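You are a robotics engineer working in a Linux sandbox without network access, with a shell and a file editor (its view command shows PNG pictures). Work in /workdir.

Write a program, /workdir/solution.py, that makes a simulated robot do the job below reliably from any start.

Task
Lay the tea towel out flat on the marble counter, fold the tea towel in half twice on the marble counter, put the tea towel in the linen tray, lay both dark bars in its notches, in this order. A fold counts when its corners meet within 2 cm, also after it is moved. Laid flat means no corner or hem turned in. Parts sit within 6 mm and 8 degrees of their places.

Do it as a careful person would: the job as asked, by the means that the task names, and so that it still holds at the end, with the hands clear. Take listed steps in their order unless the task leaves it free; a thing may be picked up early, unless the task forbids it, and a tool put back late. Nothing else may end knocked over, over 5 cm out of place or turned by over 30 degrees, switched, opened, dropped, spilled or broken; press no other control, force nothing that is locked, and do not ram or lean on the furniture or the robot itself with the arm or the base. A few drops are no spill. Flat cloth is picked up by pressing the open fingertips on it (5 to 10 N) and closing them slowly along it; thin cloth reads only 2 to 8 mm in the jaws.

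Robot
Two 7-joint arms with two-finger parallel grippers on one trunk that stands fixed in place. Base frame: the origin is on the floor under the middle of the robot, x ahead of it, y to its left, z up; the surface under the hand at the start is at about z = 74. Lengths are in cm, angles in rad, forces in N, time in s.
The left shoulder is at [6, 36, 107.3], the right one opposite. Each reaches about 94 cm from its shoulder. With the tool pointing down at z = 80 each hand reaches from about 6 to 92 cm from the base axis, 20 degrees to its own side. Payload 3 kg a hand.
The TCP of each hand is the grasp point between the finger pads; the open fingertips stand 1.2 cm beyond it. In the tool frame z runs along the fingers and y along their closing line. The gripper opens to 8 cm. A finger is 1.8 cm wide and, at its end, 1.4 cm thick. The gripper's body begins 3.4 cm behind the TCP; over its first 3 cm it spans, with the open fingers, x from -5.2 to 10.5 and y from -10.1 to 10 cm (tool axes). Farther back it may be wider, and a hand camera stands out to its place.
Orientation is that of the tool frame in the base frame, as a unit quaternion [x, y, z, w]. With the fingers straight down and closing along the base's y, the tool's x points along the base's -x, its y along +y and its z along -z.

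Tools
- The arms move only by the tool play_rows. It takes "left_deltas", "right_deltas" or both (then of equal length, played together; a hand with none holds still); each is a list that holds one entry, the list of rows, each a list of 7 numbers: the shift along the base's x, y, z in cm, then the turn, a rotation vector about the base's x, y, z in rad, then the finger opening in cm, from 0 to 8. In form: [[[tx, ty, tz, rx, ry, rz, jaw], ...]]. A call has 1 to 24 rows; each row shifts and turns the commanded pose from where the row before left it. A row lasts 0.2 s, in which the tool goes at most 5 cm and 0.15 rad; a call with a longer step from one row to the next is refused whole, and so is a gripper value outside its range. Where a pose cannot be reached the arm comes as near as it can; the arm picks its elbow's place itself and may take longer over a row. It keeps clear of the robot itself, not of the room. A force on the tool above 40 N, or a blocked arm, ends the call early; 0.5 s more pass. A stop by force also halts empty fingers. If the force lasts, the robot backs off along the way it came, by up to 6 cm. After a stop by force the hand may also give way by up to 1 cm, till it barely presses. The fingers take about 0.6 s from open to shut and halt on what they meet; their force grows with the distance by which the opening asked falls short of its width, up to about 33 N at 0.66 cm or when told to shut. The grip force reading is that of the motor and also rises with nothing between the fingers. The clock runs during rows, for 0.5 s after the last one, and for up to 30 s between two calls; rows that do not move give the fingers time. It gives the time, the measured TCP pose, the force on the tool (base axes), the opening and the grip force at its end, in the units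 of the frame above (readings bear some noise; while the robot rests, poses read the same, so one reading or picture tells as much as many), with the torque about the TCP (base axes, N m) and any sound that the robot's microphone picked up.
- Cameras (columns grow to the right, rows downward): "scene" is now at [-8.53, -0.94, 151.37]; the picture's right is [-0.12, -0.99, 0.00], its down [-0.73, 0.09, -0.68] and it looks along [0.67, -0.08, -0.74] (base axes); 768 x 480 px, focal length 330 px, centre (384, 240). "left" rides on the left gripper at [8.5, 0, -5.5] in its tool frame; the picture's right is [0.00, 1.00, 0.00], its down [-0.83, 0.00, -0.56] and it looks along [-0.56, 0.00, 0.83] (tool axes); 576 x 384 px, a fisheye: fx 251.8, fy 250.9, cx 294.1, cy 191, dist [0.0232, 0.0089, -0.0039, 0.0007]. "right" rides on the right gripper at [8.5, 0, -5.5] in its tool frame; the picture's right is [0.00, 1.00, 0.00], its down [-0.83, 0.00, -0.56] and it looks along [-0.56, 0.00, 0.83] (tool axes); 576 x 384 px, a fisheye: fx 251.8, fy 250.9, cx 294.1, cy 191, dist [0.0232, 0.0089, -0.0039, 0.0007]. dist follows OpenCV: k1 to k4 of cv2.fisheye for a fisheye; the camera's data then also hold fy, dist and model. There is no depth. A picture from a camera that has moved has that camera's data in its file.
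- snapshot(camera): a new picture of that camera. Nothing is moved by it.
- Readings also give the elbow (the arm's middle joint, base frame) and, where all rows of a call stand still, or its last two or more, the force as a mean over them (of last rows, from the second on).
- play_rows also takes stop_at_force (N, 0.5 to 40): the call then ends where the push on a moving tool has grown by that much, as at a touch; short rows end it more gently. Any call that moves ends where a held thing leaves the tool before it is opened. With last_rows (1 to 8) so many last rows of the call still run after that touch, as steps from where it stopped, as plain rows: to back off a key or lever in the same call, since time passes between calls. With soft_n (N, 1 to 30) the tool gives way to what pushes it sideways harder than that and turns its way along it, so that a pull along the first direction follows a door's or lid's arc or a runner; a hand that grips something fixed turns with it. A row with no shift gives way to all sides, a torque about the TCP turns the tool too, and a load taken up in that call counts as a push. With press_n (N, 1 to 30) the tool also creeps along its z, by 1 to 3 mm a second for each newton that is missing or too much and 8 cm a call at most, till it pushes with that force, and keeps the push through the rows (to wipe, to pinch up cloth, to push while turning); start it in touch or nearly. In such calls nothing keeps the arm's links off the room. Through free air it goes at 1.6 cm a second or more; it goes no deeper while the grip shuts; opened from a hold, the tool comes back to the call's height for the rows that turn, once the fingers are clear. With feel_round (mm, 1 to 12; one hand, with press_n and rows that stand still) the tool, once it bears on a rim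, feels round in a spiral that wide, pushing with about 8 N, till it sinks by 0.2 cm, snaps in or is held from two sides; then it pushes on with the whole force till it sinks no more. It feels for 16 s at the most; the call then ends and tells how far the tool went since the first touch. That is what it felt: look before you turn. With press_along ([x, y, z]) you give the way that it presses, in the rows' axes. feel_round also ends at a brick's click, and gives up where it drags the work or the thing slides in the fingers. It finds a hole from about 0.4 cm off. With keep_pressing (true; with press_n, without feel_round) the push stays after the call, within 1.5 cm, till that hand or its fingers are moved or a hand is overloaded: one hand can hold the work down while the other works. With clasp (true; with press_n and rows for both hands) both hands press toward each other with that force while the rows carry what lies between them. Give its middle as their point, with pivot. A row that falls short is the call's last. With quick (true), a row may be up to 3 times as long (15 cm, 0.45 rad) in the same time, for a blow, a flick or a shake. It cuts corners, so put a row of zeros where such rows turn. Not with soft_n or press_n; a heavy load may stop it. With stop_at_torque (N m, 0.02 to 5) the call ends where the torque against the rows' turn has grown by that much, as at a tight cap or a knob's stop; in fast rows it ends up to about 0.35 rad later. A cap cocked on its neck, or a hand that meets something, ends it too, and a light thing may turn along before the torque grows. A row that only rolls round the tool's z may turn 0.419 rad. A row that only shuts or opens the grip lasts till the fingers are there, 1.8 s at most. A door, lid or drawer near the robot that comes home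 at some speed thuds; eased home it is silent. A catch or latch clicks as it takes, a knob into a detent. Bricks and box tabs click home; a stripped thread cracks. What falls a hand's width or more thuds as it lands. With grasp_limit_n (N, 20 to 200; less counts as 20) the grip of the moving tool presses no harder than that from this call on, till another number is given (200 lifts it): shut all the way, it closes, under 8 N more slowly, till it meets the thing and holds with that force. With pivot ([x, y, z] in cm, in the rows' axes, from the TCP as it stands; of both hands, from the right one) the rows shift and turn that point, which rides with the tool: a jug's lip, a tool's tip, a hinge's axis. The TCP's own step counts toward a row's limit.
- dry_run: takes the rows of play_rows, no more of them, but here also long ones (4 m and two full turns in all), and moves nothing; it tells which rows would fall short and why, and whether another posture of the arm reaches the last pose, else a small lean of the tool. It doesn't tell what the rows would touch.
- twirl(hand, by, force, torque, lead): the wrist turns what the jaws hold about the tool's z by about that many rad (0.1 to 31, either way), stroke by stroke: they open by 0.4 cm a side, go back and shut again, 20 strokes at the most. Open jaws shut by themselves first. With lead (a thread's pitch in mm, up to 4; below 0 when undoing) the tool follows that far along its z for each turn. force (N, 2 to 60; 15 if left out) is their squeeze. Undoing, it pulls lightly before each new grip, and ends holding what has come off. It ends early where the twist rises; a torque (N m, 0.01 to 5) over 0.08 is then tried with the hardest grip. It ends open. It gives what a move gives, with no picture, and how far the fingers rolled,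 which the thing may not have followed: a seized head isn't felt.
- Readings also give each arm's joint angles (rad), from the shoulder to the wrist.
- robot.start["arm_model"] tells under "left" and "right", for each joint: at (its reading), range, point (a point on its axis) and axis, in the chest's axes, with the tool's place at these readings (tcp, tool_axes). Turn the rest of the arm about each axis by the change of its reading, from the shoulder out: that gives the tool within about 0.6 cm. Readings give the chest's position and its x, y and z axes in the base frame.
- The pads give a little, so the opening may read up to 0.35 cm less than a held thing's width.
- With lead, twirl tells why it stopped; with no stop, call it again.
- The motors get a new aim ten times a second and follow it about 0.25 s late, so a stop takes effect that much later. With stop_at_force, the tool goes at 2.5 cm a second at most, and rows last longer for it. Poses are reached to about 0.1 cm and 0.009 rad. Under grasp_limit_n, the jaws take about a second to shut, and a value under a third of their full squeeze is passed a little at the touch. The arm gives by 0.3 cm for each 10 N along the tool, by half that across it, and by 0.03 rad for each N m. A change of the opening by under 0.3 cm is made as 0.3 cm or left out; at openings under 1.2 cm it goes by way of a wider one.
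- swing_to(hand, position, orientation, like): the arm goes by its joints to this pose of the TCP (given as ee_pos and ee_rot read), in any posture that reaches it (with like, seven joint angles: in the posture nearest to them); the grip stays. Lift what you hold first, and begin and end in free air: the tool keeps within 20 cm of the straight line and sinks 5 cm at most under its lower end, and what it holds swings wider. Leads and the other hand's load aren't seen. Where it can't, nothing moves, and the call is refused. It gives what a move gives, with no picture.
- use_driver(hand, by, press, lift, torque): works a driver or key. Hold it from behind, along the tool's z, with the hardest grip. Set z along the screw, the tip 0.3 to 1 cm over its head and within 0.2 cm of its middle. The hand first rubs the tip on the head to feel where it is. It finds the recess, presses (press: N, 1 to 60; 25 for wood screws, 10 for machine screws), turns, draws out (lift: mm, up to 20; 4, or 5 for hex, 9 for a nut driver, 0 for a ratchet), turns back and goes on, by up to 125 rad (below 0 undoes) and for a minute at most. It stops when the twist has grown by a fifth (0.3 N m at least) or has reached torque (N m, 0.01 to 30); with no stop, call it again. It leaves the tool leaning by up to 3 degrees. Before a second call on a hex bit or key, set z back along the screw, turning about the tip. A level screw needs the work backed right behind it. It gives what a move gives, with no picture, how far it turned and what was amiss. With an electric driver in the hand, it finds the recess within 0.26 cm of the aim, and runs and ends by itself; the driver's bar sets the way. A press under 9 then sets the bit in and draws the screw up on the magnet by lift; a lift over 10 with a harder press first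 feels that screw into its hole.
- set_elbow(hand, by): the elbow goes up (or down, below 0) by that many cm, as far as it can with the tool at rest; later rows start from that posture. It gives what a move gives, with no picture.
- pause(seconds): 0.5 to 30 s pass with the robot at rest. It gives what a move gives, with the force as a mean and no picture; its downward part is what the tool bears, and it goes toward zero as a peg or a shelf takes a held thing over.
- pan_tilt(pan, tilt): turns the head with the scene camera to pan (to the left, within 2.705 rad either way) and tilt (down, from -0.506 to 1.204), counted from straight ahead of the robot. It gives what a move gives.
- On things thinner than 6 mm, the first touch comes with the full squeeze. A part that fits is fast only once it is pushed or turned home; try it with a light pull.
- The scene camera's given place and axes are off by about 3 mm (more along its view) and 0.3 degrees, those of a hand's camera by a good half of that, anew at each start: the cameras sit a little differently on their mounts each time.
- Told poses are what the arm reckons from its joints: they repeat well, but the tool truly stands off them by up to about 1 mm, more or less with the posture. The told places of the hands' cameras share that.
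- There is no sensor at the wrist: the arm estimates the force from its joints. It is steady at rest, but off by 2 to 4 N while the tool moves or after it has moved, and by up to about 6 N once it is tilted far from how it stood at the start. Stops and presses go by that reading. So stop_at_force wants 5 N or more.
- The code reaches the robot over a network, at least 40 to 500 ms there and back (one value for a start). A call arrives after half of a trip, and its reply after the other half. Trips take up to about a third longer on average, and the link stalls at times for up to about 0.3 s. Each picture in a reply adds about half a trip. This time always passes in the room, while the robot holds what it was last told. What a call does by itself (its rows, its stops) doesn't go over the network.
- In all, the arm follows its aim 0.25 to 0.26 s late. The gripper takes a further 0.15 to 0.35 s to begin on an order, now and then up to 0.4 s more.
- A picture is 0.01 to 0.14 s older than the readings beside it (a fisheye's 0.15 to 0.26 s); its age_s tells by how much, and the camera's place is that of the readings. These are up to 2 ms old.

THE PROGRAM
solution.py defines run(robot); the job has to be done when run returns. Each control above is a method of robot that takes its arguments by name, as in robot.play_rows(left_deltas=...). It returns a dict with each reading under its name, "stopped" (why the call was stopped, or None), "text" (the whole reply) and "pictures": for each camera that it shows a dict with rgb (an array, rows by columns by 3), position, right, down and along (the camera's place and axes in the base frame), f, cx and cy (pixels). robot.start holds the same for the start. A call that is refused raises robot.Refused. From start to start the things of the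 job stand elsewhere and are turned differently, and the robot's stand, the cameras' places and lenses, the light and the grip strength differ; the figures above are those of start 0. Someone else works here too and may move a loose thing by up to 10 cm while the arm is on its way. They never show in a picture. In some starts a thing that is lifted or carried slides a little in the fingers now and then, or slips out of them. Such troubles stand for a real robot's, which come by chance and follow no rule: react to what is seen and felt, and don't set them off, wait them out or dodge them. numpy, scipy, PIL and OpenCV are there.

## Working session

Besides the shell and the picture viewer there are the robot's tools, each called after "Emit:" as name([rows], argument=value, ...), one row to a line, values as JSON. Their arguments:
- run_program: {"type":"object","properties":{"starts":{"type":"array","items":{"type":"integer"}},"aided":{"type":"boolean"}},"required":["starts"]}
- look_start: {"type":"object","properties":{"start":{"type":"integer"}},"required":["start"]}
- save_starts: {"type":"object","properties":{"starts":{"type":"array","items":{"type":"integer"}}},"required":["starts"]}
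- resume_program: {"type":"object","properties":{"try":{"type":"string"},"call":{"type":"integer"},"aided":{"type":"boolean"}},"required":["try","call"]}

Start 0 reads:
t: 0.0
left_ee_pos: [57.13, 18.04, 99.28]
left_ee_rot: [0.0, 1.0, 0.0, 0.0]
left_force: [0.0, 0.0, 0.0]
left_moment: [0.0, 0.0, 0.0]
left_opening: 8.0
left_grip_force: 0.0
left_joint angles: [0.22, 0.075, 0.119, 2.189, -0.012, 0.878, 0.347]
left_elbow: [16.1, 32.7, 138.2]
right_ee_pos: [49.3, -30.33, 106.82]
right_ee_rot: [0.0, 1.0, 0.0, 0.001]
right_force: [0.0, 0.0, 0.0]
right_moment: [0.0, 0.0, 0.0]
right_opening: 8.0
right_grip_force: 0.0
right_joint angles: [0.042, -0.332, 0.084, 2.433, 0.031, 1.037, 0.106]
right_elbow: [3.5, -35.4, 139.9]
chest position: [0.01, 0.04, 107.3]
chest axes: [[1.0, 0.0004, 0.0], [-0.0004, 1.0, 0.0], [0.0, 0.0, 1.0]]
head pan, tilt: [-0.119, 0.827]
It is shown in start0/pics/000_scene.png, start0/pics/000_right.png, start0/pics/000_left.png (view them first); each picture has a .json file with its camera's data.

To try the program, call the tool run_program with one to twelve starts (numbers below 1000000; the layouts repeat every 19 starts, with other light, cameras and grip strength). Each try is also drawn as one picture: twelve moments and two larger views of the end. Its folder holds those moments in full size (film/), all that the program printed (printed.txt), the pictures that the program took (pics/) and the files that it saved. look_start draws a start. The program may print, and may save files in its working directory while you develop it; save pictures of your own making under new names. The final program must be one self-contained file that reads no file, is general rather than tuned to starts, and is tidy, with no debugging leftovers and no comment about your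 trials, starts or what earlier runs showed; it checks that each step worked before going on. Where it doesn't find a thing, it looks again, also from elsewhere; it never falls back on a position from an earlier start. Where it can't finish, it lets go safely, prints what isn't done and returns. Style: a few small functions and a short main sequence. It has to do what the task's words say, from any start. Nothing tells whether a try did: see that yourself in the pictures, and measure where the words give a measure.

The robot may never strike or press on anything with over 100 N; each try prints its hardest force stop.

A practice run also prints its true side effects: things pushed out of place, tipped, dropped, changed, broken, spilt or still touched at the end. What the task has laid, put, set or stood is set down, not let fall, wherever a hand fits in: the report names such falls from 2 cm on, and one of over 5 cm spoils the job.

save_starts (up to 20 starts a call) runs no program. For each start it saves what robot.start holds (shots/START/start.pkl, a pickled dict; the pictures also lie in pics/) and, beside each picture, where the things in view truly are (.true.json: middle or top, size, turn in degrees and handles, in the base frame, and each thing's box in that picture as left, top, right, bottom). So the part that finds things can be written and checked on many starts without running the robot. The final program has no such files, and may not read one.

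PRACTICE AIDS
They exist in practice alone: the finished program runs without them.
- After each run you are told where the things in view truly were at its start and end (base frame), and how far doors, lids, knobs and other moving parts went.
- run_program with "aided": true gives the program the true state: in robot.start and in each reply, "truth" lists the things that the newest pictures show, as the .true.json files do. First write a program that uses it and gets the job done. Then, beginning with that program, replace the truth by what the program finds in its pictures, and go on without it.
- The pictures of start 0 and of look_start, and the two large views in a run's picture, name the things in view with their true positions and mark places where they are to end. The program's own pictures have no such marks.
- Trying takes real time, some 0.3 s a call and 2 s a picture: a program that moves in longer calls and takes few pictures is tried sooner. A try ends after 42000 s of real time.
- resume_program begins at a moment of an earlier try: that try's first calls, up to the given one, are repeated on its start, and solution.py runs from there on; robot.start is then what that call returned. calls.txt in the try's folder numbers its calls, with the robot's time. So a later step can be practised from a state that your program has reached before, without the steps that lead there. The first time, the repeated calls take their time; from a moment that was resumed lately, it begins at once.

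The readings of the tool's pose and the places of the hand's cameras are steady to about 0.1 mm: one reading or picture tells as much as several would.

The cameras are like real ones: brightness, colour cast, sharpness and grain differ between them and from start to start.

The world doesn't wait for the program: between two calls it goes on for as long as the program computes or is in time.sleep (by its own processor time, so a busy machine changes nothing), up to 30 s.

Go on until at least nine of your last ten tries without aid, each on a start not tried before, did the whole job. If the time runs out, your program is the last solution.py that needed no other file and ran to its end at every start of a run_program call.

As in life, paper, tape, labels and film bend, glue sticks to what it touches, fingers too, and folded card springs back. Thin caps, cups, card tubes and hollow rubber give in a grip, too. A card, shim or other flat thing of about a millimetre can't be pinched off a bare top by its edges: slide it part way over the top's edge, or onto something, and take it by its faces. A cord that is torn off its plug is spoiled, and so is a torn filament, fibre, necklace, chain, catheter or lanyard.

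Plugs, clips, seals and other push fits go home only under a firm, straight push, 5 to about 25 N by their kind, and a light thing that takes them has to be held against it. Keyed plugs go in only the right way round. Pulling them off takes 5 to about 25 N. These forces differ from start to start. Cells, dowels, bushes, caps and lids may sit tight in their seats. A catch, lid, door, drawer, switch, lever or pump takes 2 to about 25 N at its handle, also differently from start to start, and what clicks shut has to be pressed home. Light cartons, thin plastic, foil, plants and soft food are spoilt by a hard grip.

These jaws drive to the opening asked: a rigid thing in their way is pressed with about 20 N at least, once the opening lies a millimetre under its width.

```bash
cd /workdir && ls -laR . | head -50 && cat start0/pics/*.json; nproc; free -g; python3 -V
```

```text
.:
total 16
drwxr-xr-x  4 agent agent 4096 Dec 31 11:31 .
drwxr-xr-x 22 root  root  4096 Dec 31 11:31 ..
drwxr-xr-x  2 agent agent 4096 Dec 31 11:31 pics
drwxr-xr-x  3 agent agent 4096 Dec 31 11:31 start0

./pics:
total 8
drwxr-xr-x 2 agent agent 4096 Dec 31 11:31 .
drwxr-xr-x 4 agent agent 4096 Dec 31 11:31 ..

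./start0:
total 12
drwxr-xr-x 3 agent agent 4096 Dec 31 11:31 .
drwxr-xr-x 4 agent agent 4096 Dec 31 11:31 ..
drwxr-xr-x 2 agent agent 4096 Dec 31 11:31 pics

./start0/pics:
total 1156
drwxr-xr-x 2 agent agent   4096 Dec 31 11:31 .
drwxr-xr-x 3 agent agent   4096 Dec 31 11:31 ..
-rw-r--r-- 1 agent agent    267 Jan  1  1970 000_left.json
-rw-r--r-- 1 agent agent 310297 Jan  1  1970 000_left.png
-rw-r--r-- 1 agent agent    271 Jan  1  1970 000_right.json
-rw-r--r-- 1 agent agent 341905 Jan  1  1970 000_right.png
-rw-r--r-- 1 agent agent    194 Jan  1  1970 000_scene.json
-rw-r--r-- 1 agent agent 504497 Jan  1  1970 000_scene.png
{"position": [48.67, 17.97, 104.87], "right": [-0.0019, 1.0, -0.0001], "down": [0.8271, 0.0016, 0.562], "along": [0.562, 0.001, -0.8271], "f": 251.8, "cx": 294.1, "cy": 191.0, "fy": 250.9, "dist": [0.0232, 0.0089, -0.0039, 0.0007], "model": "fisheye", "age_s": 0.222}{"position": [40.76, -30.47, 112.28], "right": [-0.0002, 1.0, -0.0001], "down": [0.8258, 0.0003, 0.5639], "along": [0.5639, 0.0001, -0.8258], "f": 251.8, "cx": 294.1, "cy": 191.0, "fy": 250.9, "dist": [0.0232, 0.0089, -0.0039, 0.0007], "model": "fisheye", "age_s": 0.219}{"position": [-8.53, -0.94, 151.37], "right": [-0.1183, -0.993, 0.0], "down": [-0.7311, 0.0871, -0.6766], "along": [0.6719, -0.08, -0.7363], "f": 330.5, "cx": 384.0, "cy": 240.0, "age_s": 0.014}2
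               total        used        free      shared  buff/cache   available
Mem:               3           0           3           0           0           3
Swap:              0           0           0
Python 3.13.15
```

View /workdir/start0/pics/000_scene.png

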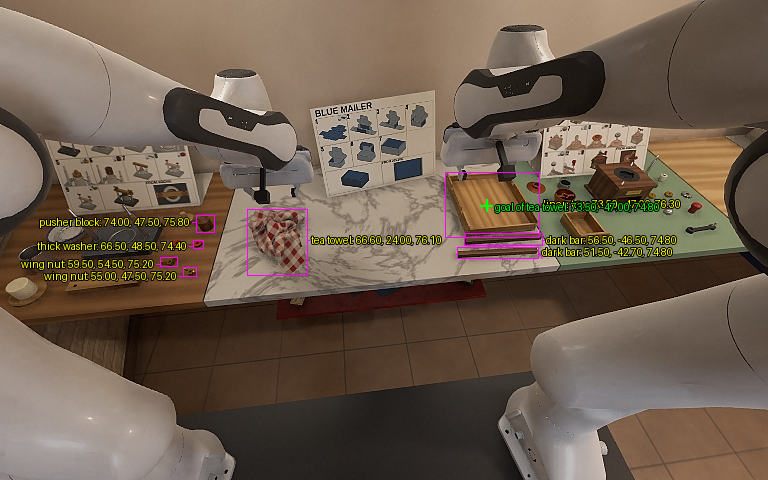

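View /workdir/start0/pics/000_left.png

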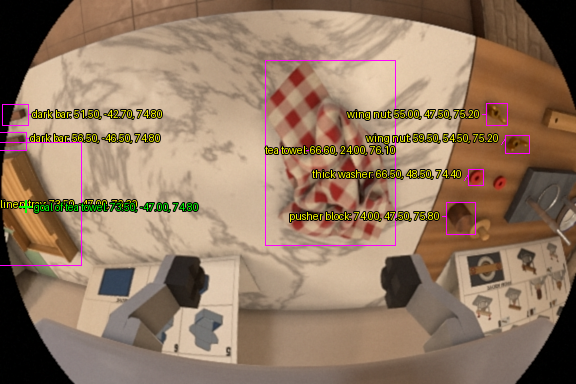

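View /workdir/start0/pics/000_right.png

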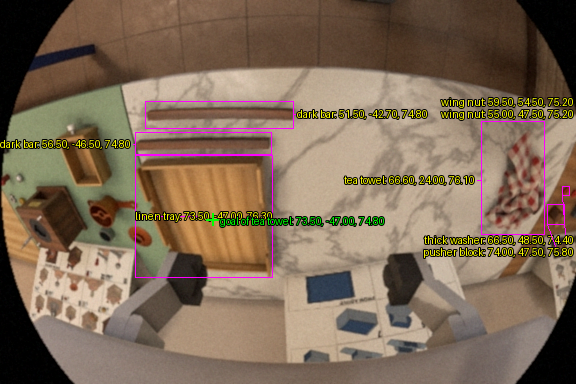

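Emit:
save_starts(starts=[0,1,2,3,4,5,6,7,8,9,10,11,12,13,14,15,16,17,18])

```text
shots/0: start.pkl, pics/000_scene.true.json, pics/000_right.true.json, pics/000_left.true.json
shots/1: start.pkl, pics/000_scene.true.json, pics/000_right.true.json, pics/000_left.true.json
shots/2: start.pkl, pics/000_scene.true.json, pics/000_right.true.json, pics/000_left.true.json
shots/3: start.pkl, pics/000_scene.true.json, pics/000_right.true.json, pics/000_left.true.json
shots/4: start.pkl, pics/000_scene.true.json, pics/000_right.true.json, pics/000_left.true.json
shots/5: start.pkl, pics/000_scene.true.json, pics/000_right.true.json, pics/000_left.true.json
shots/6: start.pkl, pics/000_scene.true.json, pics/000_right.true.json, pics/000_left.true.json
shots/7: start.pkl, pics/000_scene.true.json, pics/000_right.true.json, pics/000_left.true.json
shots/8: start.pkl, pics/000_scene.true.json, pics/000_right.true.json, pics/000_left.true.json
shots/9: start.pkl, pics/000_scene.true.json, pics/000_right.true.json, pics/000_left.true.json
shots/10: start.pkl, pics/000_scene.true.json, pics/000_right.true.json, pics/000_left.true.json
shots/11: start.pkl, pics/000_scene.true.json, pics/000_right.true.json, pics/000_left.true.json
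shots/12: start.pkl, pics/000_scene.true.json, pics/000_right.true.json, pics/000_left.true.json
shots/13: start.pkl, pics/000_scene.true.json, pics/000_right.true.json, pics/000_left.true.json
shots/14: start.pkl, pics/000_scene.true.json, pics/000_right.true.json, pics/000_left.true.json
shots/15: start.pkl, pics/000_scene.true.json, pics/000_right.true.json, pics/000_left.true.json
shots/16: start.pkl, pics/000_scene.true.json, pics/000_right.true.json, pics/000_left.true.json
shots/17: start.pkl, pics/000_scene.true.json, pics/000_right.true.json, pics/000_left.true.json
shots/18: start.pkl, pics/000_scene.true.json, pics/000_right.true.json, pics/000_left.true.json
```

```bash
cd /workdir && ls shots/0 shots/0/pics && cat shots/0/pics/*.true.json && python3 -c "
import pickle
d=pickle.load(open('shots/0/start.pkl','rb'))
for k,v in d.items():
    if k=='pictures':
        for c,p in v.items(): print(c,{a:(b.shape if hasattr(b,'shape') and a=='rgb' else b) for a,b in p.items()})
    else: print(k,v)
"; pip list 2>/dev/null
```

```text
shots/0:
pics
start.pkl

shots/0/pics:
000_left.json
000_left.png
000_left.true.json
000_right.json
000_right.png
000_right.true.json
000_scene.json
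000_scene.png
000_scene.true.json
{"time_s": 0.0, "things": [{"name": "tea towel", "centre": [66.6, 24.0, 76.1], "corners": [[51.0, 19.4, 74.1], [57.3, 14.7, 74.2], [79.5, 32.3, 75.3], [73.3, 34.6, 74.4]], "top_z": 81.4, "own_corners": [[51.0, 19.4, 74.1], [65.8, 16.9, 74.1], [74.7, 32.6, 74.1], [68.4, 25.5, 81.4]], "lies_open": 0.22, "box": [265, 60, 395, 245]}, {"name": "marble counter", "top": [75.0, -9.0, 74.0], "size": [101.0, 59.0], "yaw": 90.0}, {"name": "linen tray", "top": [73.5, -47.0, 74.8], "size": [21.6, 26.8], "yaw": -90.0}, {"name": "dark bar", "centre": [51.5, -42.7, 74.8], "size": [24.4, 1.6, 1.6], "yaw": -93.0, "tilt": 0, "foot_top_z": [74.0, 75.6], "box": [2, 104, 28, 125]}, {"name": "dark bar", "centre": [56.5, -46.5, 74.8], "size": [24.4, 1.6, 1.6], "yaw": -92.0, "tilt": 0, "foot_top_z": [74.0, 75.6], "box": [-1, 132, 26, 150]}, {"name": "wing nut", "centre": [55.0, 47.5, 75.2], "size": [4.2, 1.7, 2.3], "yaw": -120.0, "tilt": 0, "foot_top_z": [74.0, 76.3], "box": [486, 103, 507, 125]}, {"name": "thick washer", "centre": [66.5, 48.5, 74.4], "size": [2.5, 2.5, 0.8], "yaw": -90.0, "tilt": 0, "foot_top_z": [74.0, 74.8], "box": [468, 169, 483, 185]}, {"name": "pusher block", "centre": [74.0, 47.5, 75.8], "size": [4.0, 4.0, 3.6], "yaw": -90.0, "tilt": 0, "foot_top_z": [74.0, 77.6], "box": [446, 202, 475, 234]}, {"name": "linen tray", "centre": [73.5, -47.0, 76.3], "size": [22.8, 28.0, 4.6], "yaw": -90.0, "tilt": 0, "foot_top_z": [74.0, 78.6], "box": [-1, 142, 81, 265]}, {"name": "wing nut", "centre": [59.5, 54.5, 75.2], "size": [4.2, 1.7, 2.3], "yaw": -70.0, "tilt": 0, "foot_top_z": [74.0, 76.3], "box": [505, 135, 529, 153]}]}{"time_s": 0.0, "things": [{"name": "tea towel", "centre": [66.6, 24.0, 76.1], "corners": [[51.0, 19.4, 74.1], [57.3, 14.7, 74.2], [79.5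, 32.3, 75.3], [73.3, 34.6, 74.4]], "top_z": 81.4, "own_corners": [[51.0, 19.4, 74.1], [65.8, 16.9, 74.1], [74.7, 32.6, 74.1], [68.4, 25.5, 81.4]], "lies_open": 0.22, "box": [481, 121, 544, 234]}, {"name": "marble counter", "top": [75.0, -9.0, 74.0], "size": [101.0, 59.0], "yaw": 90.0}, {"name": "linen tray", "top": [73.5, -47.0, 74.8], "size": [21.6, 26.8], "yaw": -90.0}, {"name": "dark bar", "centre": [51.5, -42.7, 74.8], "size": [24.4, 1.6, 1.6], "yaw": -93.0, "tilt": 0, "foot_top_z": [74.0, 75.6], "box": [145, 101, 293, 128]}, {"name": "dark bar", "centre": [56.5, -46.5, 74.8], "size": [24.4, 1.6, 1.6], "yaw": -92.0, "tilt": 0, "foot_top_z": [74.0, 75.6], "box": [135, 132, 271, 154]}, {"name": "wing nut", "centre": [55.0, 47.5, 75.2], "size": [4.2, 1.7, 2.3], "yaw": -120.0, "tilt": 0, "foot_top_z": [74.0, 76.3], "box": [577, 152, 587, 163]}, {"name": "thick washer", "centre": [66.5, 48.5, 74.4], "size": [2.5, 2.5, 0.8], "yaw": -90.0, "tilt": 0, "foot_top_z": [74.0, 74.8], "box": [562, 186, 569, 195]}, {"name": "pusher block", "centre": [74.0, 47.5, 75.8], "size": [4.0, 4.0, 3.6], "yaw": -90.0, "tilt": 0, "foot_top_z": [74.0, 77.6], "box": [547, 204, 564, 224]}, {"name": "linen tray", "centre": [73.5, -47.0, 76.3], "size": [22.8, 28.0, 4.6], "yaw": -90.0, "tilt": 0, "foot_top_z": [74.0, 78.6], "box": [135, 155, 272, 277]}, {"name": "wing nut", "centre": [59.5, 54.5, 75.2], "size": [4.2, 1.7, 2.3], "yaw": -70.0, "tilt": 0, "foot_top_z": [74.0, 76.3], "box": [581, 167, 590, 177]}]}{"time_s": 0.0, "things": [{"name": "tea towel", "centre": [66.6, 24.0, 76.1], "corners": [[51.0, 19.4, 74.1], [57.3, 14.7, 74.2], [79.5, 32.3, 75.3], [73.3, 34.6, 74.4]], "top_z": 81.4, "own_corners": [[51.0, 19.4, 74.1], [65.8, 16.9, 74.1], [74.7, 32.6, 74.1], [68.4, 25.5, 81.4]], "lies_open":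 0.22, "box": [247, 209, 307, 275]}, {"name": "marble counter", "top": [75.0, -9.0, 74.0], "size": [101.0, 59.0], "yaw": 90.0}, {"name": "linen tray", "top": [73.5, -47.0, 74.8], "size": [21.6, 26.8], "yaw": -90.0}, {"name": "dark bar", "centre": [51.5, -42.7, 74.8], "size": [24.4, 1.6, 1.6], "yaw": -93.0, "tilt": 0, "foot_top_z": [74.0, 75.6], "box": [457, 247, 538, 258]}, {"name": "dark bar", "centre": [56.5, -46.5, 74.8], "size": [24.4, 1.6, 1.6], "yaw": -92.0, "tilt": 0, "foot_top_z": [74.0, 75.6], "box": [464, 233, 542, 245]}, {"name": "wing nut", "centre": [55.0, 47.5, 75.2], "size": [4.2, 1.7, 2.3], "yaw": -120.0, "tilt": 0, "foot_top_z": [74.0, 76.3], "box": [183, 267, 196, 276]}, {"name": "thick washer", "centre": [66.5, 48.5, 74.4], "size": [2.5, 2.5, 0.8], "yaw": -90.0, "tilt": 0, "foot_top_z": [74.0, 74.8], "box": [193, 240, 203, 248]}, {"name": "pusher block", "centre": [74.0, 47.5, 75.8], "size": [4.0, 4.0, 3.6], "yaw": -90.0, "tilt": 0, "foot_top_z": [74.0, 77.6], "box": [196, 215, 214, 232]}, {"name": "linen tray", "centre": [73.5, -47.0, 76.3], "size": [22.8, 28.0, 4.6], "yaw": -90.0, "tilt": 0, "foot_top_z": [74.0, 78.6], "box": [445, 172, 539, 237]}, {"name": "wing nut", "centre": [59.5, 54.5, 75.2], "size": [4.2, 1.7, 2.3], "yaw": -70.0, "tilt": 0, "foot_top_z": [74.0, 76.3], "box": [160, 257, 177, 266]}]}stopped None
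text t: 0.0
left_ee_pos: [57.13, 18.04, 99.28]
left_ee_rot: [0.0, 1.0, 0.0, 0.0]
left_force: [0.0, 0.0, 0.0]
left_moment: [0.0, 0.0, 0.0]
left_opening: 8.0
left_grip_force: 0.0
left_joint angles: [0.22, 0.075, 0.119, 2.189, -0.012, 0.878, 0.347]
left_elbow: [16.1, 32.7, 138.2]
right_ee_pos: [49.3, -30.33, 106.82]
right_ee_rot: [0.0, 1.0, 0.0, 0.001]
right_force: [0.0, 0.0, 0.0]
right_moment: [0.0, 0.0, 0.0]
right_opening: 8.0
right_grip_force: 0.0
right_joint angles: [0.042, -0.332, 0.084, 2.433, 0.031, 1.037, 0.106]
right_elbow: [3.5, -35.4, 139.9]
chest position: [0.01, 0.04, 107.3]
chest axes: [[1.0, 0.0004, 0.0], [-0.0004, 1.0, 0.0], [0.0, 0.0, 1.0]]
head pan, tilt: [-0.119, 0.827]
t 0.0
left_ee_pos [57.13, 18.04, 99.28]
left_ee_rot [0.0, 1.0, 0.0, 0.0]
left_force [0.0, 0.0, 0.0]
left_moment [0.0, 0.0, 0.0]
left_opening 8.0
left_grip_force 0.0
left_joint angles [0.22, 0.075, 0.119, 2.189, -0.012, 0.878, 0.347]
left_elbow [16.1, 32.7, 138.2]
right_ee_pos [49.3, -30.33, 106.82]
right_ee_rot [0.0, 1.0, 0.0, 0.001]
right_force [0.0, 0.0, 0.0]
right_moment [0.0, 0.0, 0.0]
right_opening 8.0
right_grip_force 0.0
right_joint angles [0.042, -0.332, 0.084, 2.433, 0.031, 1.037, 0.106]
right_elbow [3.5, -35.4, 139.9]
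chest position [0.01, 0.04, 107.3]
chest axes [[1.0, 0.0004, 0.0], [-0.0004, 1.0, 0.0], [0.0, 0.0, 1.0]]
head pan, tilt [-0.119, 0.827]
scene {'position': array([ -8.53,  -0.94, 151.37]), 'right': array([-0.1183, -0.993 ,  0.    ]), 'down': array([-0.7311,  0.0871, -0.6766]), 'along': array([ 0.6719, -0.08  , -0.7363]), 'f': 330.5, 'cx': 384.0, 'cy': 240.0, 'age_s': 0.014, 'rgb': (480, 768, 3)}
right {'position': array([ 40.76, -30.47, 112.28]), 'right': array([-2.e-04,  1.e+00, -1.e-04]), 'down': array([8.258e-01, 3.000e-04, 5.639e-01]), 'along': array([ 5.639e-01,  1.000e-04, -8.258e-01]), 'f': 251.8, 'cx': 294.1, 'cy': 191.0, 'fy': 250.9, 'dist': array([ 0.0232,  0.0089, -0.0039,  0.0007]), 'model': 'fisheye', 'age_s': 0.219, 'rgb': (384, 576, 3)}
left {'position': array([ 48.67,  17.97, 104.87]), 'right': array([-1.9e-03,  1.0e+00, -1.0e-04]), 'down': array([0.8271, 0.0016, 0.562 ]), 'along': array([ 0.562 ,  0.001 , -0.8271]), 'f': 251.8, 'cx': 294.1, 'cy': 191.0, 'fy': 250.9, 'dist': array([ 0.0232,  0.0089, -0.0039,  0.0007]), 'model': 'fisheye', 'age_s': 0.222, 'rgb': (384, 576, 3)}
arm_model {'left': {'at': [0.22009, 0.07575, 0.11938, 2.18917, -0.01204, 0.87703, 0.34697], 'range': [[-2.86234, 2.86234], [-1.72788, 1.72788], [-2.86234, 2.86234], [0.10472, 3.03687], [-2.86234, 2.86234], [-0.57596, 3.12414], [-3.64774, 2.07694]], 'point': [[6.0, 36.0, 0.0], [6.0, 36.0, 0.0], [8.33, 35.48, 31.51], [16.09, 32.74, 30.89], [48.86, 21.01, 12.69], [48.86, 21.01, 12.69], [57.13, 18.02, 1.99]], 'axis': [[0.0, 0.0, -1.0], [0.2183, 0.9759, 0.0], [-0.0738, 0.0165, -0.9971], [0.3326, 0.943, -0.009], [-0.7233, 0.2612, 0.6392], [0.3398, 0.9405, 0.0002], [-0.0003, -0.0001, 1.0]], 'slides': [False, False, False, False, False, False, False], 'tcp': [57.14, 18.02, -8.01], 'tool_axes':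 [[-1.0, -0.0003, -0.0003], [-0.0003, 1.0, 0.0001], [0.0003, 0.0001, -1.0]]}, 'right': {'at': [0.04206, -0.33214, 0.08308, 2.43334, 0.03124, 1.03742, 0.10577], 'range': [[-2.86234, 2.86234], [-1.72788, 1.72788], [-2.86234, 2.86234], [0.10472, 3.03687], [-2.86234, 2.86234], [-0.57596, 3.12414], [-3.64774, 2.07694]], 'point': [[6.0, -36.0, 0.0], [6.0, -36.0, 0.0], [-4.3, -36.43, 29.87], [3.44, -35.42, 32.55], [40.49, -31.27, 20.21], [40.49, -31.27, 20.21], [49.27, -30.35, 9.53]], 'axis': [[0.0, 0.0, 1.0], [-0.0421, 0.9991, 0.0], [-0.3258, -0.0137, 0.9453], [-0.1203, 0.9924, -0.027], [0.8574, 0.0901, -0.5066], [-0.1046, 0.9945, -0.0002], [0.0022, 0.0001, -1.0]], 'slides': [False, False, False, False, False, False, False], 'tcp': [49.29, -30.34, -0.47], 'tool_axes': [[-1.0, 0.0009, -0.0022], [0.0009, 1.0, 0.0001], [0.0022, 0.0001, -1.0]]}}
```

```bash
cd /workdir && mkdir -p v && python3 -c "
import cv2,numpy as np
ims=[cv2.imread(f'shots/{i}/pics/000_scene.png') for i in range(19)]
for k in range(0,19,6):
    sub=[im[60:360,60:760] for im in ims[k:k+6]]
    while len(sub)<6: sub.append(np.zeros_like(sub[0]))
    cv2.imwrite(f'v/m{k}.png',np.vstack([np.hstack(sub[i:i+2]) for i in (0,2,4)]))
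"
```

```text
(no output)
```

View /workdir/v/m0.png

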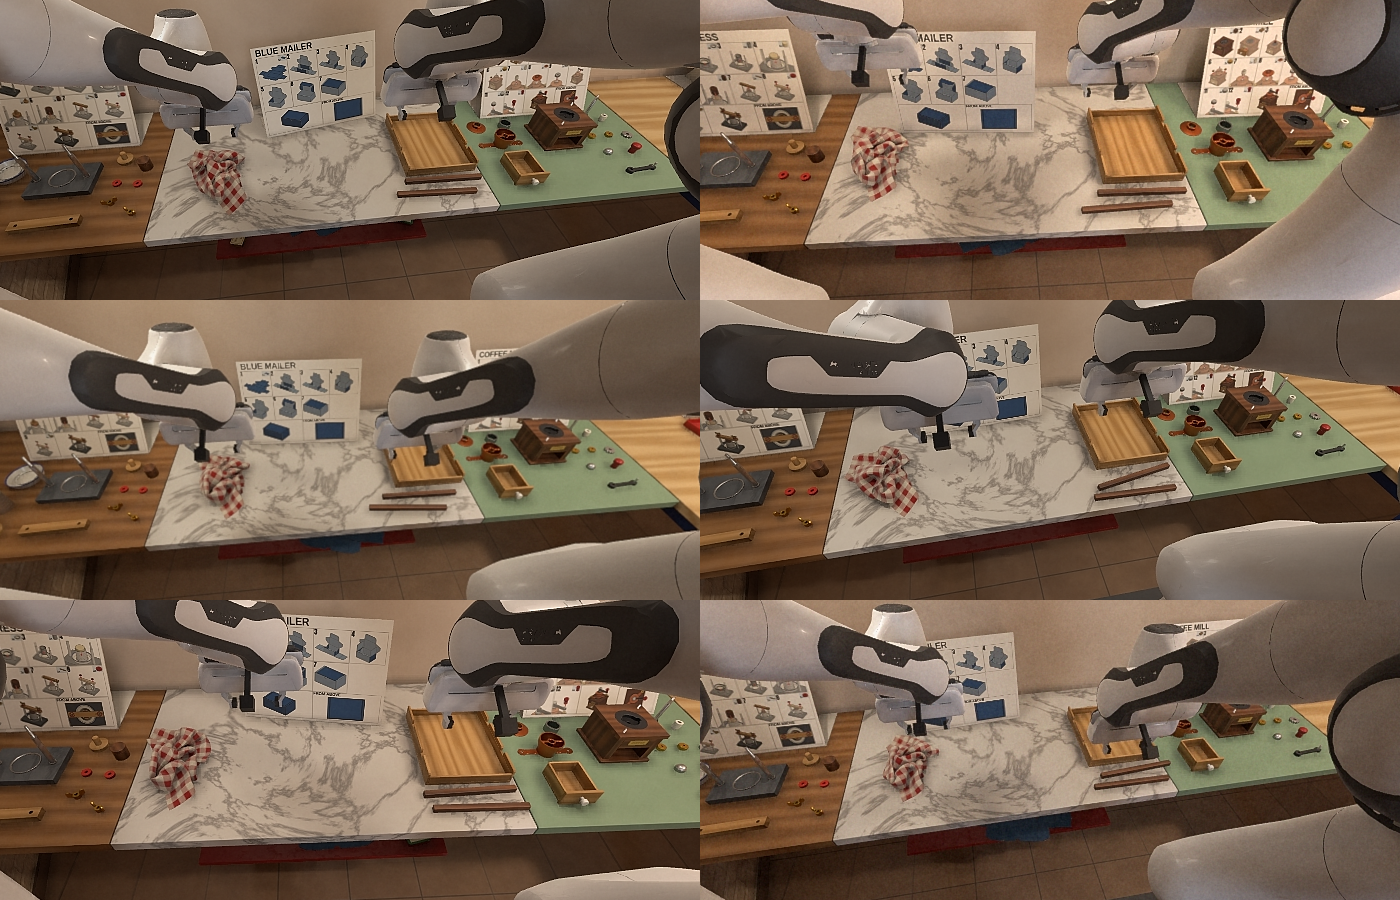

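View /workdir/v/m6.png

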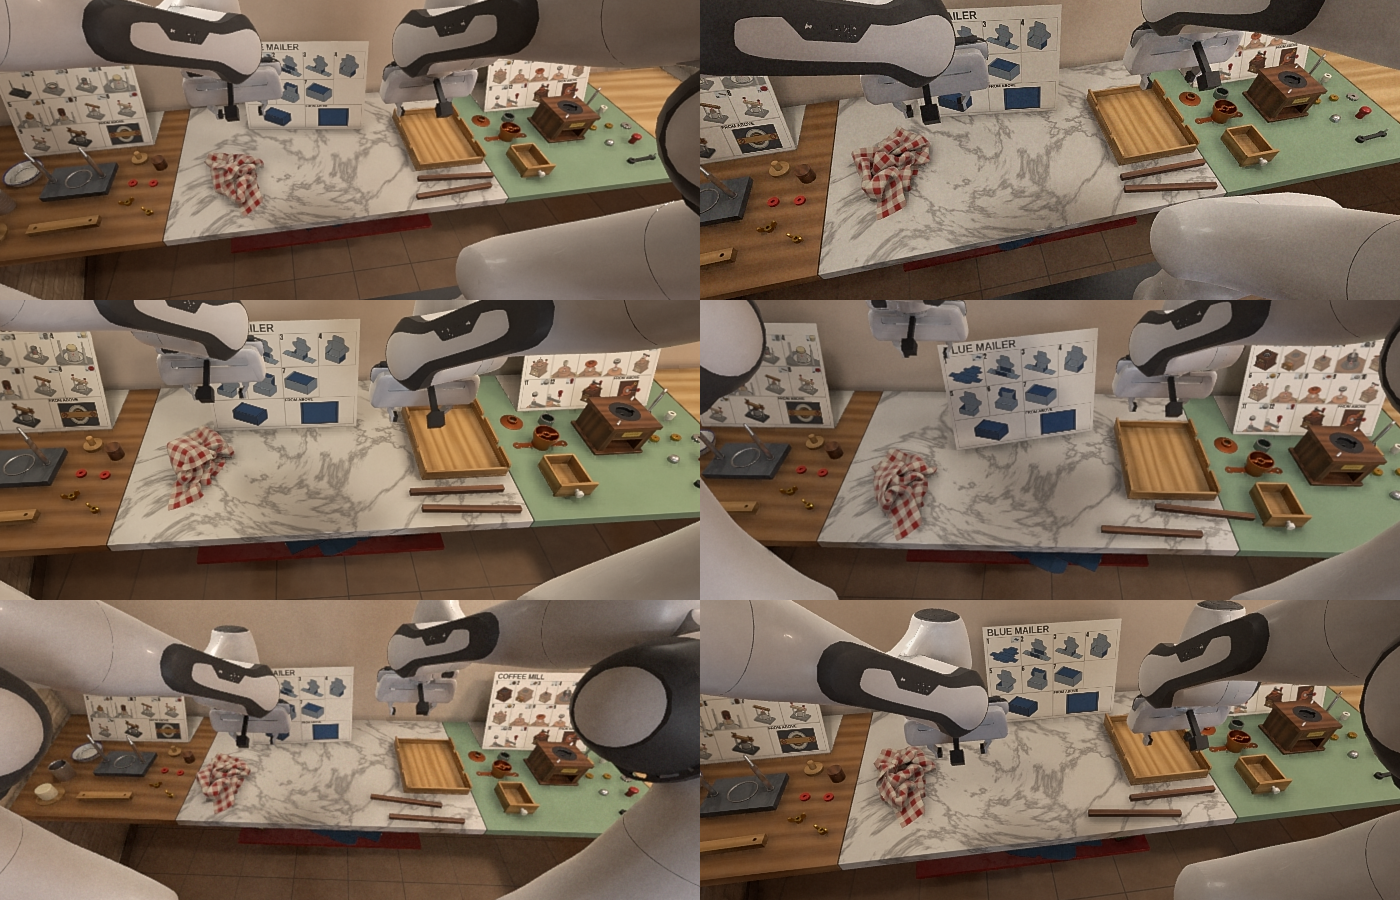

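View /workdir/v/m12.png

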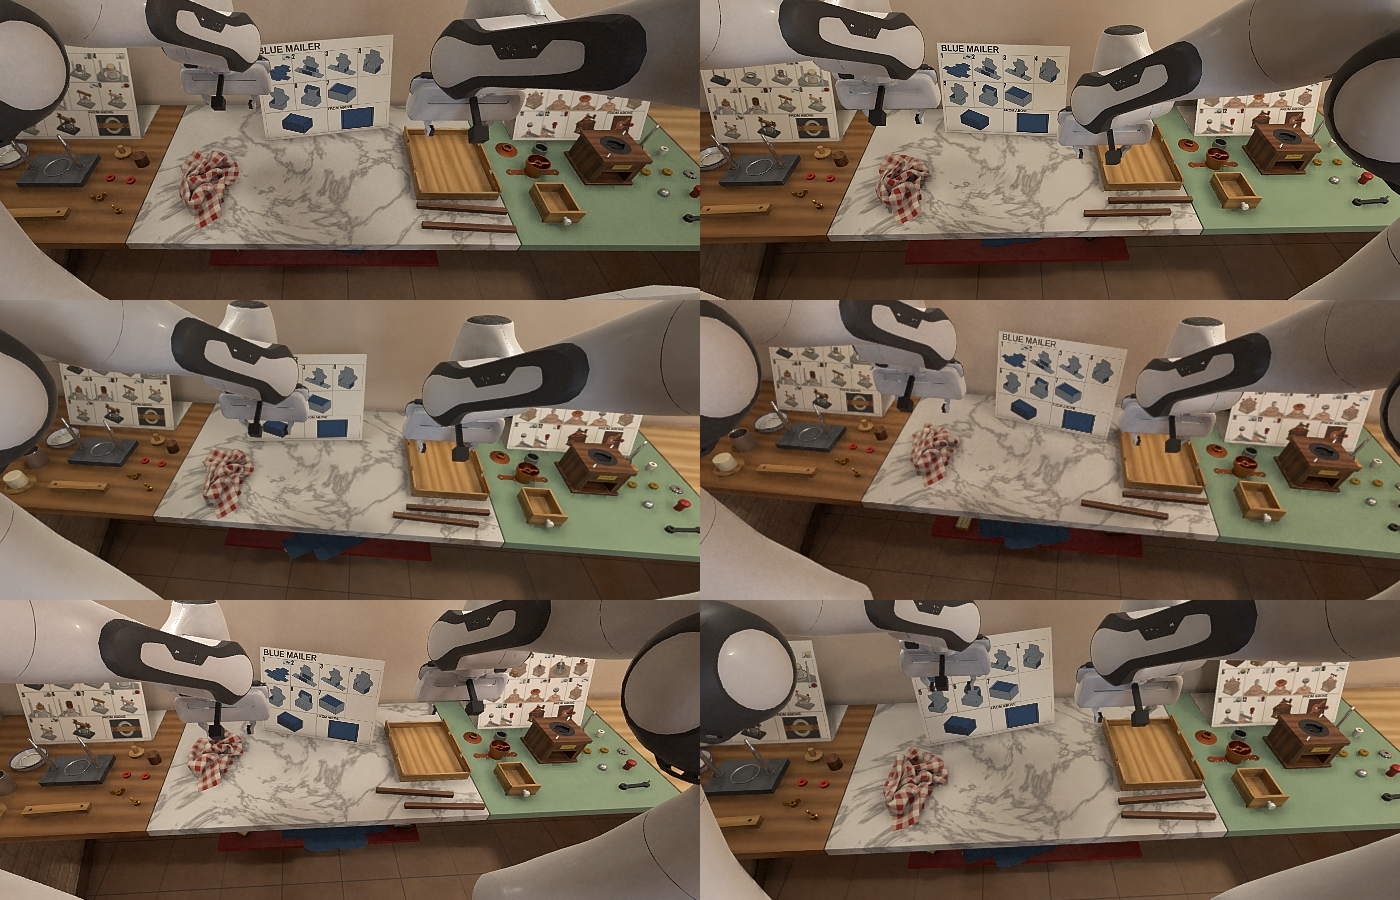

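```bash
cd /workdir && python3 -c "
import json,pickle
for i in range(19):
    t=json.load(open(f'shots/{i}/pics/000_scene.true.json'))['things']
    d=pickle.load(open(f'shots/{i}/start.pkl','rb'))
    print('==',i,d['left_ee_pos'],d['right_ee_pos'],d['head pan, tilt'],d['chest position'],d['pictures']['scene']['f'])
    for x in t:
        if x['name'] in('tea towel',): print('  ',x['centre'],x['own_corners'],x['lies_open'])
        elif x['name'] in('marble counter','linen tray','dark bar'): print('  ',x['name'],x.get('top',x.get('centre')),x['size'],x['yaw'])
    print('   other:',[x['name'] for x in t if x['name'] not in('tea towel','marble counter','linen tray','dark bar')])
"
```

```text
== 0 [57.13, 18.04, 99.28] [49.3, -30.33, 106.82] [-0.119, 0.827] [0.01, 0.04, 107.3] 330.5
   [66.6, 24.0, 76.1] [[51.0, 19.4, 74.1], [65.8, 16.9, 74.1], [74.7, 32.6, 74.1], [68.4, 25.5, 81.4]] 0.22
   marble counter [75.0, -9.0, 74.0] [101.0, 59.0] 90.0
   linen tray [73.5, -47.0, 74.8] [21.6, 26.8] -90.0
   dark bar [51.5, -42.7, 74.8] [24.4, 1.6, 1.6] -93.0
   dark bar [56.5, -46.5, 74.8] [24.4, 1.6, 1.6] -92.0
   linen tray [73.5, -47.0, 76.3] [22.8, 28.0, 4.6] -90.0
   other: ['wing nut', 'thick washer', 'pusher block', 'wing nut']
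== 1 [57.93, 27.78, 104.94] [58.68, -23.92, 99.0] [-0.052, 0.894] [0.0, -0.0, 107.29] 347.3
   [62.6, 39.8, 76.1] [[47.0, 38.2, 74.1], [60.8, 33.1, 74.1], [70.7, 47.9, 74.1], [62.8, 39.2, 79.0]] 0.21
   marble counter [64.9, 1.0, 74.0] [101.0, 59.0] 90.0
   linen tray [63.5, -37.0, 74.8] [21.6, 26.8] -90.0
   dark bar [41.1, -30.4, 74.8] [24.4, 1.6, 1.6] -88.0
   dark bar [45.8, -35.5, 74.8] [24.4, 1.6, 1.6] -91.0
   linen tray [63.5, -37.0, 76.3] [22.8, 28.0, 4.6] -90.0
   other: ['mailer leaflet', 'pusher block', 'thick washer', 'hopper lid', 'wing nut']
== 2 [47.96, 20.03, 102.07] [43.73, -27.29, 100.49] [-0.098, 0.845] [-0.02, 0.0, 107.31] 298.8
   [63.0, 27.7, 75.9] [[47.2, 24.6, 74.1], [60.1, 20.1, 74.1], [71.7, 35.6, 74.1], [67.3, 35.6, 74.7]] 0.21
   marble counter [69.9, -4.0, 74.0] [101.0, 59.0] 90.0
   linen tray [68.5, -42.0, 74.8] [21.6, 26.8] -90.0
   dark bar [45.6, -32.2, 74.8] [24.4, 1.6, 1.6] -95.0
   dark bar [50.4, -37.3, 74.8] [24.4, 1.6, 1.6] -91.0
   linen tray [68.5, -42.0, 76.3] [22.8, 28.0, 4.6] -90.0
   other: ['wing nut']
== 3 [40.82, 4.44, 108.14] [43.42, -32.35, 107.03] [-0.185, 0.871] [-0.01, 0.0, 107.31] 334.8
   [62.3, 28.4, 76.2] [[47.6, 22.1, 74.1], [62.6, 21.6, 74.1], [68.8, 38.5, 74.1], [63.6, 25.6, 79.7]] 0.22
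   marble counter [70.0, -9.0, 74.0] [101.0, 59.0] 90.0
   linen tray [68.5, -47.0, 74.8] [21.6, 26.8] -90.0
   dark bar [43.6, -43.6, 74.8] [24.4, 1.6, 1.6] -92.0
   dark bar [49.4, -45.6, 74.8] [24.4, 1.6, 1.6] -79.0
   linen tray [68.5, -47.0, 76.3] [22.8, 28.0, 4.6] -90.0
   other: []
== 4 [56.49, 10.71, 101.26] [42.86, -30.1, 106.29] [-0.049, 0.864] [-0.0, -0.01, 107.32] 378.9
   [65.4, 37.1, 75.9] [[49.2, 35.3, 74.1], [64.2, 30.4, 74.1], [74.0, 45.8, 74.1], [70.2, 41.0, 75.1]] 0.23
   marble counter [70.0, -4.0, 74.0] [101.0, 59.0] 90.0
   linen tray [68.5, -42.0, 74.8] [21.6, 26.8] -90.0
   dark bar [46.2, -42.7, 74.8] [24.4, 1.6, 1.6] -90.0
   dark bar [51.3, -41.4, 74.8] [24.4, 1.6, 1.6] -88.0
   linen tray [68.5, -42.0, 76.3] [22.8, 28.0, 4.6] -90.0
   other: ['mailer leaflet']
== 5 [57.78, 11.26, 99.17] [43.03, -35.82, 98.3] [-0.175, 0.848] [-0.01, -0.0, 107.29] 323.2
   [70.6, 23.6, 76.0] [[55.2, 24.0, 74.1], [67.8, 17.2, 74.1], [82.7, 29.5, 74.1], [75.1, 29.5, 75.4]] 0.21
   marble counter [75.0, -9.0, 74.0] [101.0, 59.0] 90.0
   linen tray [73.5, -47.0, 74.8] [21.6, 26.8] -90.0
   dark bar [50.3, -46.6, 74.8] [24.4, 1.6, 1.6] -90.0
   dark bar [55.4, -50.1, 74.8] [24.4, 1.6, 1.6] 94.0
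   linen tray [73.5, -47.0, 76.3] [22.8, 28.0, 4.6] -90.0
   other: ['mailer leaflet', 'wing nut']
== 6 [51.07, 9.5, 106.46] [46.91, -31.85, 105.78] [-0.143, 0.876] [-0.01, 0.0, 107.31] 313.4
   [59.9, 17.5, 75.9] [[44.7, 15.0, 74.1], [59.5, 10.9, 74.2], [68.0, 27.4, 74.1], [58.7, 15.3, 80.3]] 0.2
   marble counter [70.0, -14.0, 74.0] [101.0, 59.0] 90.0
   linen tray [68.5, -52.0, 74.8] [21.6, 26.8] -90.0
   dark bar [44.4, -49.2, 74.8] [24.4, 1.6, 1.6] -87.0
   dark bar [49.7, -51.8, 74.8] [24.4, 1.6, 1.6] -95.0
   linen tray [68.5, -52.0, 76.3] [22.8, 28.0, 4.6] -90.0
   other: ['mailer leaflet']
== 7 [40.93, 3.41, 107.59] [39.24, -41.08, 107.31] [-0.218, 0.941] [0.01, -0.0, 107.3] 353.2
   [57.1, 19.9, 76.0] [[41.4, 24.2, 74.1], [53.5, 14.0, 74.1], [69.8, 21.6, 74.1], [62.9, 31.0, 74.1]] 0.24
   marble counter [60.0, -14.0, 74.0] [101.0, 59.0] 90.0
   linen tray [58.5, -52.0, 74.8] [21.6, 26.8] -90.0
   dark bar [34.4, -50.7, 74.8] [24.4, 1.6, 1.6] -100.0
   dark bar [40.2, -51.5, 74.8] [24.4, 1.6, 1.6] -90.0
   linen tray [58.5, -52.0, 76.3] [22.8, 28.0, 4.6] -90.0
   other: []
== 8 [57.78, 17.15, 102.25] [49.78, -22.98, 100.82] [-0.063, 0.867] [0.0, 0.0, 107.3] 378.2
   [64.1, 29.6, 76.4] [[49.0, 34.7, 74.1], [59.4, 24.3, 74.2], [76.2, 32.4, 74.1], [62.6, 24.4, 78.0]] 0.2
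   marble counter [69.9, -4.0, 74.0] [101.0, 59.0] 90.0
   linen tray [68.5, -42.0, 74.8] [21.6, 26.8] -90.0
   dark bar [44.0, -40.4, 74.8] [24.4, 1.6, 1.6] -94.0
   dark bar [50.0, -38.5, 74.8] [24.4, 1.6, 1.6] -91.0
   linen tray [68.5, -42.0, 76.3] [22.8, 28.0, 4.6] -90.0
   other: ['mailer leaflet']
== 9 [65.37, 24.39, 106.77] [56.38, -27.07, 99.57] [0.024, 0.873] [0.01, -0.02, 107.31] 361.0
   [51.8, 35.2, 76.2] [[35.4, 32.4, 74.1], [49.0, 28.6, 74.1], [62.5, 42.7, 74.1], [57.3, 38.6, 77.5]] 0.21
   marble counter [64.9, 1.0, 74.0] [101.0, 59.0] 90.0
   linen tray [63.5, -37.0, 74.8] [21.6, 26.8] -90.0
   dark bar [39.1, -29.6, 74.8] [24.4, 1.6, 1.6] -92.0
   dark bar [45.3, -44.2, 74.8] [24.4, 1.6, 1.6] -96.0
   linen tray [63.5, -37.0, 76.3] [22.8, 28.0, 4.6] -90.0
   other: ['mailer leaflet', 'hopper lid', 'copper hopper', 'grounds drawer']
== 10 [52.06, 21.52, 103.0] [60.99, -20.84, 107.39] [0.037, 0.812] [-0.01, 0.01, 107.29] 286.3
   [63.5, 40.9, 75.9] [[47.8, 39.8, 74.1], [59.5, 34.5, 74.1], [73.6, 47.8, 74.1], [64.0, 48.0, 74.3]] 0.23
   marble counter [74.9, 1.0, 74.0] [101.0, 59.0] 90.0
   linen tray [73.5, -37.0, 74.8] [21.6, 26.8] -90.0
   dark bar [47.9, -31.1, 74.8] [24.4, 1.6, 1.6] -93.0
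   dark bar [55.3, -25.4, 74.8] [24.4, 1.6, 1.6] 82.0
   linen tray [73.5, -37.0, 76.3] [22.8, 28.0, 4.6] -90.0
   other: ['mailer leaflet']
== 11 [48.31, 4.23, 99.45] [46.24, -40.63, 99.33] [-0.133, 0.836] [-0.01, -0.02, 107.3] 362.8
   [64.5, 23.8, 76.0] [[48.5, 22.6, 74.1], [63.2, 17.3, 74.1], [74.0, 31.5, 74.1], [65.2, 24.5, 80.3]] 0.22
   marble counter [69.9, -14.0, 74.0] [101.0, 59.0] 90.0
   linen tray [68.5, -52.0, 74.8] [21.6, 26.8] -90.0
   dark bar [44.4, -38.0, 74.8] [24.4, 1.6, 1.6] 82.0
   dark bar [49.6, -50.7, 74.8] [24.4, 1.6, 1.6] -90.0
   linen tray [68.5, -52.0, 76.3] [22.8, 28.0, 4.6] -90.0
   other: ['grounds drawer']
== 12 [62.67, 23.05, 101.21] [45.54, -24.92, 107.25] [0.007, 0.831] [-0.0, 0.01, 107.3] 349.3
   [59.9, 36.0, 76.1] [[44.1, 34.7, 74.1], [58.9, 29.5, 74.1], [69.5, 43.6, 74.1], [64.8, 41.6, 75.9]] 0.23
   marble counter [69.9, 1.0, 74.0] [101.0, 59.0] 90.0
   linen tray [68.5, -37.0, 74.8] [21.6, 26.8] -90.0
   dark bar [44.8, -37.4, 74.8] [24.4, 1.6, 1.6] -93.0
   dark bar [51.1, -37.2, 74.8] [24.4, 1.6, 1.6] -95.0
   linen tray [68.5, -37.0, 76.3] [22.8, 28.0, 4.6] -90.0
   other: ['mailer leaflet', 'pusher block', 'thick washer']
== 13 [57.05, 26.56, 106.45] [53.73, -18.62, 98.49] [-0.024, 0.782] [-0.02, -0.01, 107.29] 356.6
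   [67.9, 36.0, 76.0] [[52.7, 33.6, 74.1], [67.1, 29.3, 74.1], [78.0, 43.3, 74.1], [72.1, 41.9, 76.0]] 0.21
   marble counter [79.9, 1.0, 74.0] [101.0, 59.0] 90.0
   linen tray [78.5, -37.0, 74.8] [21.6, 26.8] -90.0
   dark bar [55.4, -30.2, 74.8] [24.4, 1.6, 1.6] -90.0
   dark bar [60.0, -37.9, 74.8] [24.4, 1.6, 1.6] -91.0
   linen tray [78.5, -37.0, 76.3] [22.8, 28.0, 4.6] -90.0
   other: ['wing nut']
== 14 [53.45, 19.98, 102.59] [49.48, -21.42, 102.64] [0.093, 0.819] [-0.02, -0.0, 107.3] 323.7
   [61.7, 40.0, 75.9] [[45.5, 37.3, 74.1], [60.0, 33.6, 74.1], [71.1, 49.2, 74.1], [65.2, 47.1, 75.0]] 0.23
   marble counter [74.9, 6.0, 74.0] [101.0, 59.0] 90.0
   linen tray [73.5, -32.0, 74.8] [21.6, 26.8] -90.0
   dark bar [50.5, -26.4, 74.8] [24.4, 1.6, 1.6] -93.0
   dark bar [54.5, -30.7, 74.8] [24.4, 1.6, 1.6] -90.0
   linen tray [73.5, -32.0, 76.3] [22.8, 28.0, 4.6] -90.0
   other: ['mailer leaflet']
== 15 [57.04, 32.67, 104.49] [57.88, -22.84, 98.35] [0.12, 0.815] [-0.02, -0.01, 107.29] 339.7
   [73.4, 42.6, 76.2] [[57.6, 40.1, 74.1], [70.2, 35.9, 74.1], [83.6, 50.1, 74.1], [77.6, 47.2, 78.1]] 0.21
   marble counter [79.9, 6.0, 74.0] [101.0, 59.0] 90.0
   linen tray [78.5, -32.0, 74.8] [21.6, 26.8] -90.0
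   dark bar [55.4, -19.7, 74.8] [24.4, 1.6, 1.6] -96.0
   dark bar [61.2, -32.0, 74.8] [24.4, 1.6, 1.6] -91.0
   linen tray [78.5, -32.0, 76.3] [22.8, 28.0, 4.6] -90.0
   other: ['grounds drawer', 'wing nut']
== 16 [52.14, 17.62, 103.82] [54.87, -36.46, 105.88] [-0.058, 0.831] [-0.01, -0.02, 107.31] 315.4
   [75.2, 31.7, 76.0] [[59.0, 34.9, 74.1], [70.8, 25.7, 74.1], [86.5, 34.9, 74.1], [82.3, 37.4, 74.1]] 0.23
   marble counter [74.9, -4.0, 74.0] [101.0, 59.0] 90.0
   linen tray [73.5, -42.0, 74.8] [21.6, 26.8] -90.0
   dark bar [48.3, -41.7, 74.8] [24.4, 1.6, 1.6] -94.0
   dark bar [54.2, -33.9, 74.8] [24.4, 1.6, 1.6] -98.0
   linen tray [73.5, -42.0, 76.3] [22.8, 28.0, 4.6] -90.0
   other: ['grounds drawer']
== 17 [66.92, 13.74, 102.04] [50.25, -23.5, 104.25] [-0.051, 0.841] [0.0, -0.01, 107.29] 357.1
   [60.0, 28.2, 76.1] [[44.4, 31.5, 74.1], [56.0, 22.7, 74.1], [70.5, 32.5, 74.1], [65.5, 33.4, 78.6]] 0.22
   marble counter [70.0, -4.0, 74.0] [101.0, 59.0] 90.0
   linen tray [68.5, -42.0, 74.8] [21.6, 26.8] -90.0
   dark bar [45.0, -40.8, 74.8] [24.4, 1.6, 1.6] -95.0
   dark bar [50.9, -41.0, 74.8] [24.4, 1.6, 1.6] 92.0
   linen tray [68.5, -42.0, 76.3] [22.8, 28.0, 4.6] -90.0
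   other: ['mailer leaflet']
== 18 [53.6, 13.38, 106.95] [52.03, -25.48, 102.11] [-0.127, 0.824] [0.01, 0.01, 107.31] 297.5
   [65.3, 27.7, 76.3] [[49.5, 24.2, 74.1], [63.8, 21.2, 74.1], [73.7, 34.7, 74.1], [64.4, 26.8, 80.0]] 0.2
   marble counter [74.9, -4.0, 74.0] [101.0, 59.0] 90.0
   linen tray [73.5, -42.0, 74.8] [21.6, 26.8] -90.0
   dark bar [49.6, -42.7, 74.8] [24.4, 1.6, 1.6] -96.0
   dark bar [55.5, -33.6, 74.8] [24.4, 1.6, 1.6] -87.0
   linen tray [73.5, -42.0, 76.3] [22.8, 28.0, 4.6] -90.0
   other: []
```

```bash
cd /workdir && python3 -c "
import cv2,numpy as np,json,pickle
def proj(c,P):
    d=np.asarray(P,float)-c['position']
    x,y,z=d@c['right'],d@c['down'],d@c['along']
    if 'dist' in c:
        r=np.hypot(x,y);th=np.arctan2(r,z);k=c['dist']
        td=th*(1+k[0]*th**2+k[1]*th**4+k[2]*th**6+k[3]*th**8)
        return c['cx']+c['f']*td*x/r,c['cy']+c['fy']*td*y/r
    return c['cx']+c['f']*x/z,c['cy']+c['f']*y/z
out=[]
for i in range(19):
    d=pickle.load(open(f'shots/{i}/start.pkl','rb'));c=d['pictures']['left']
    t=[x for x in json.load(open(f'shots/{i}/pics/000_scene.true.json'))['things'] if x['name']=='tea towel'][0]
    cx,cy,_=t['centre']
    s=9
    X,Y=np.meshgrid(cx+20-np.arange(40*s)/s,cy+16-np.arange(32*s)/s,indexing='ij')
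    u,v=proj(c,np.stack([X,Y,np.full_like(X,74.5)],-1))
    im=cv2.remap(c['rgb'][...,::-1].copy(),u.astype('f'),v.astype('f'),cv2.INTER_CUBIC)
    for k,p in enumerate(t['own_corners']):
        q=(int((cy+16-p[1])*s),int((cx+20-p[0])*s))
        cv2.circle(im,q,3,(255,0,0),-1);cv2.putText(im,str(k),q,0,.5,(255,0,0),1)
    cv2.putText(im,str(i),(5,20),0,.7,(0,255,0),2)
    out.append(im)
out.append(out[0]*0)
cv2.imwrite('v/t0.png',np.vstack([np.hstack(out[i:i+5]) for i in (0,5)]))
cv2.imwrite('v/t1.png',np.vstack([np.hstack(out[i:i+5]) for i in (10,15)]))
"
```

```text
(no output)
```

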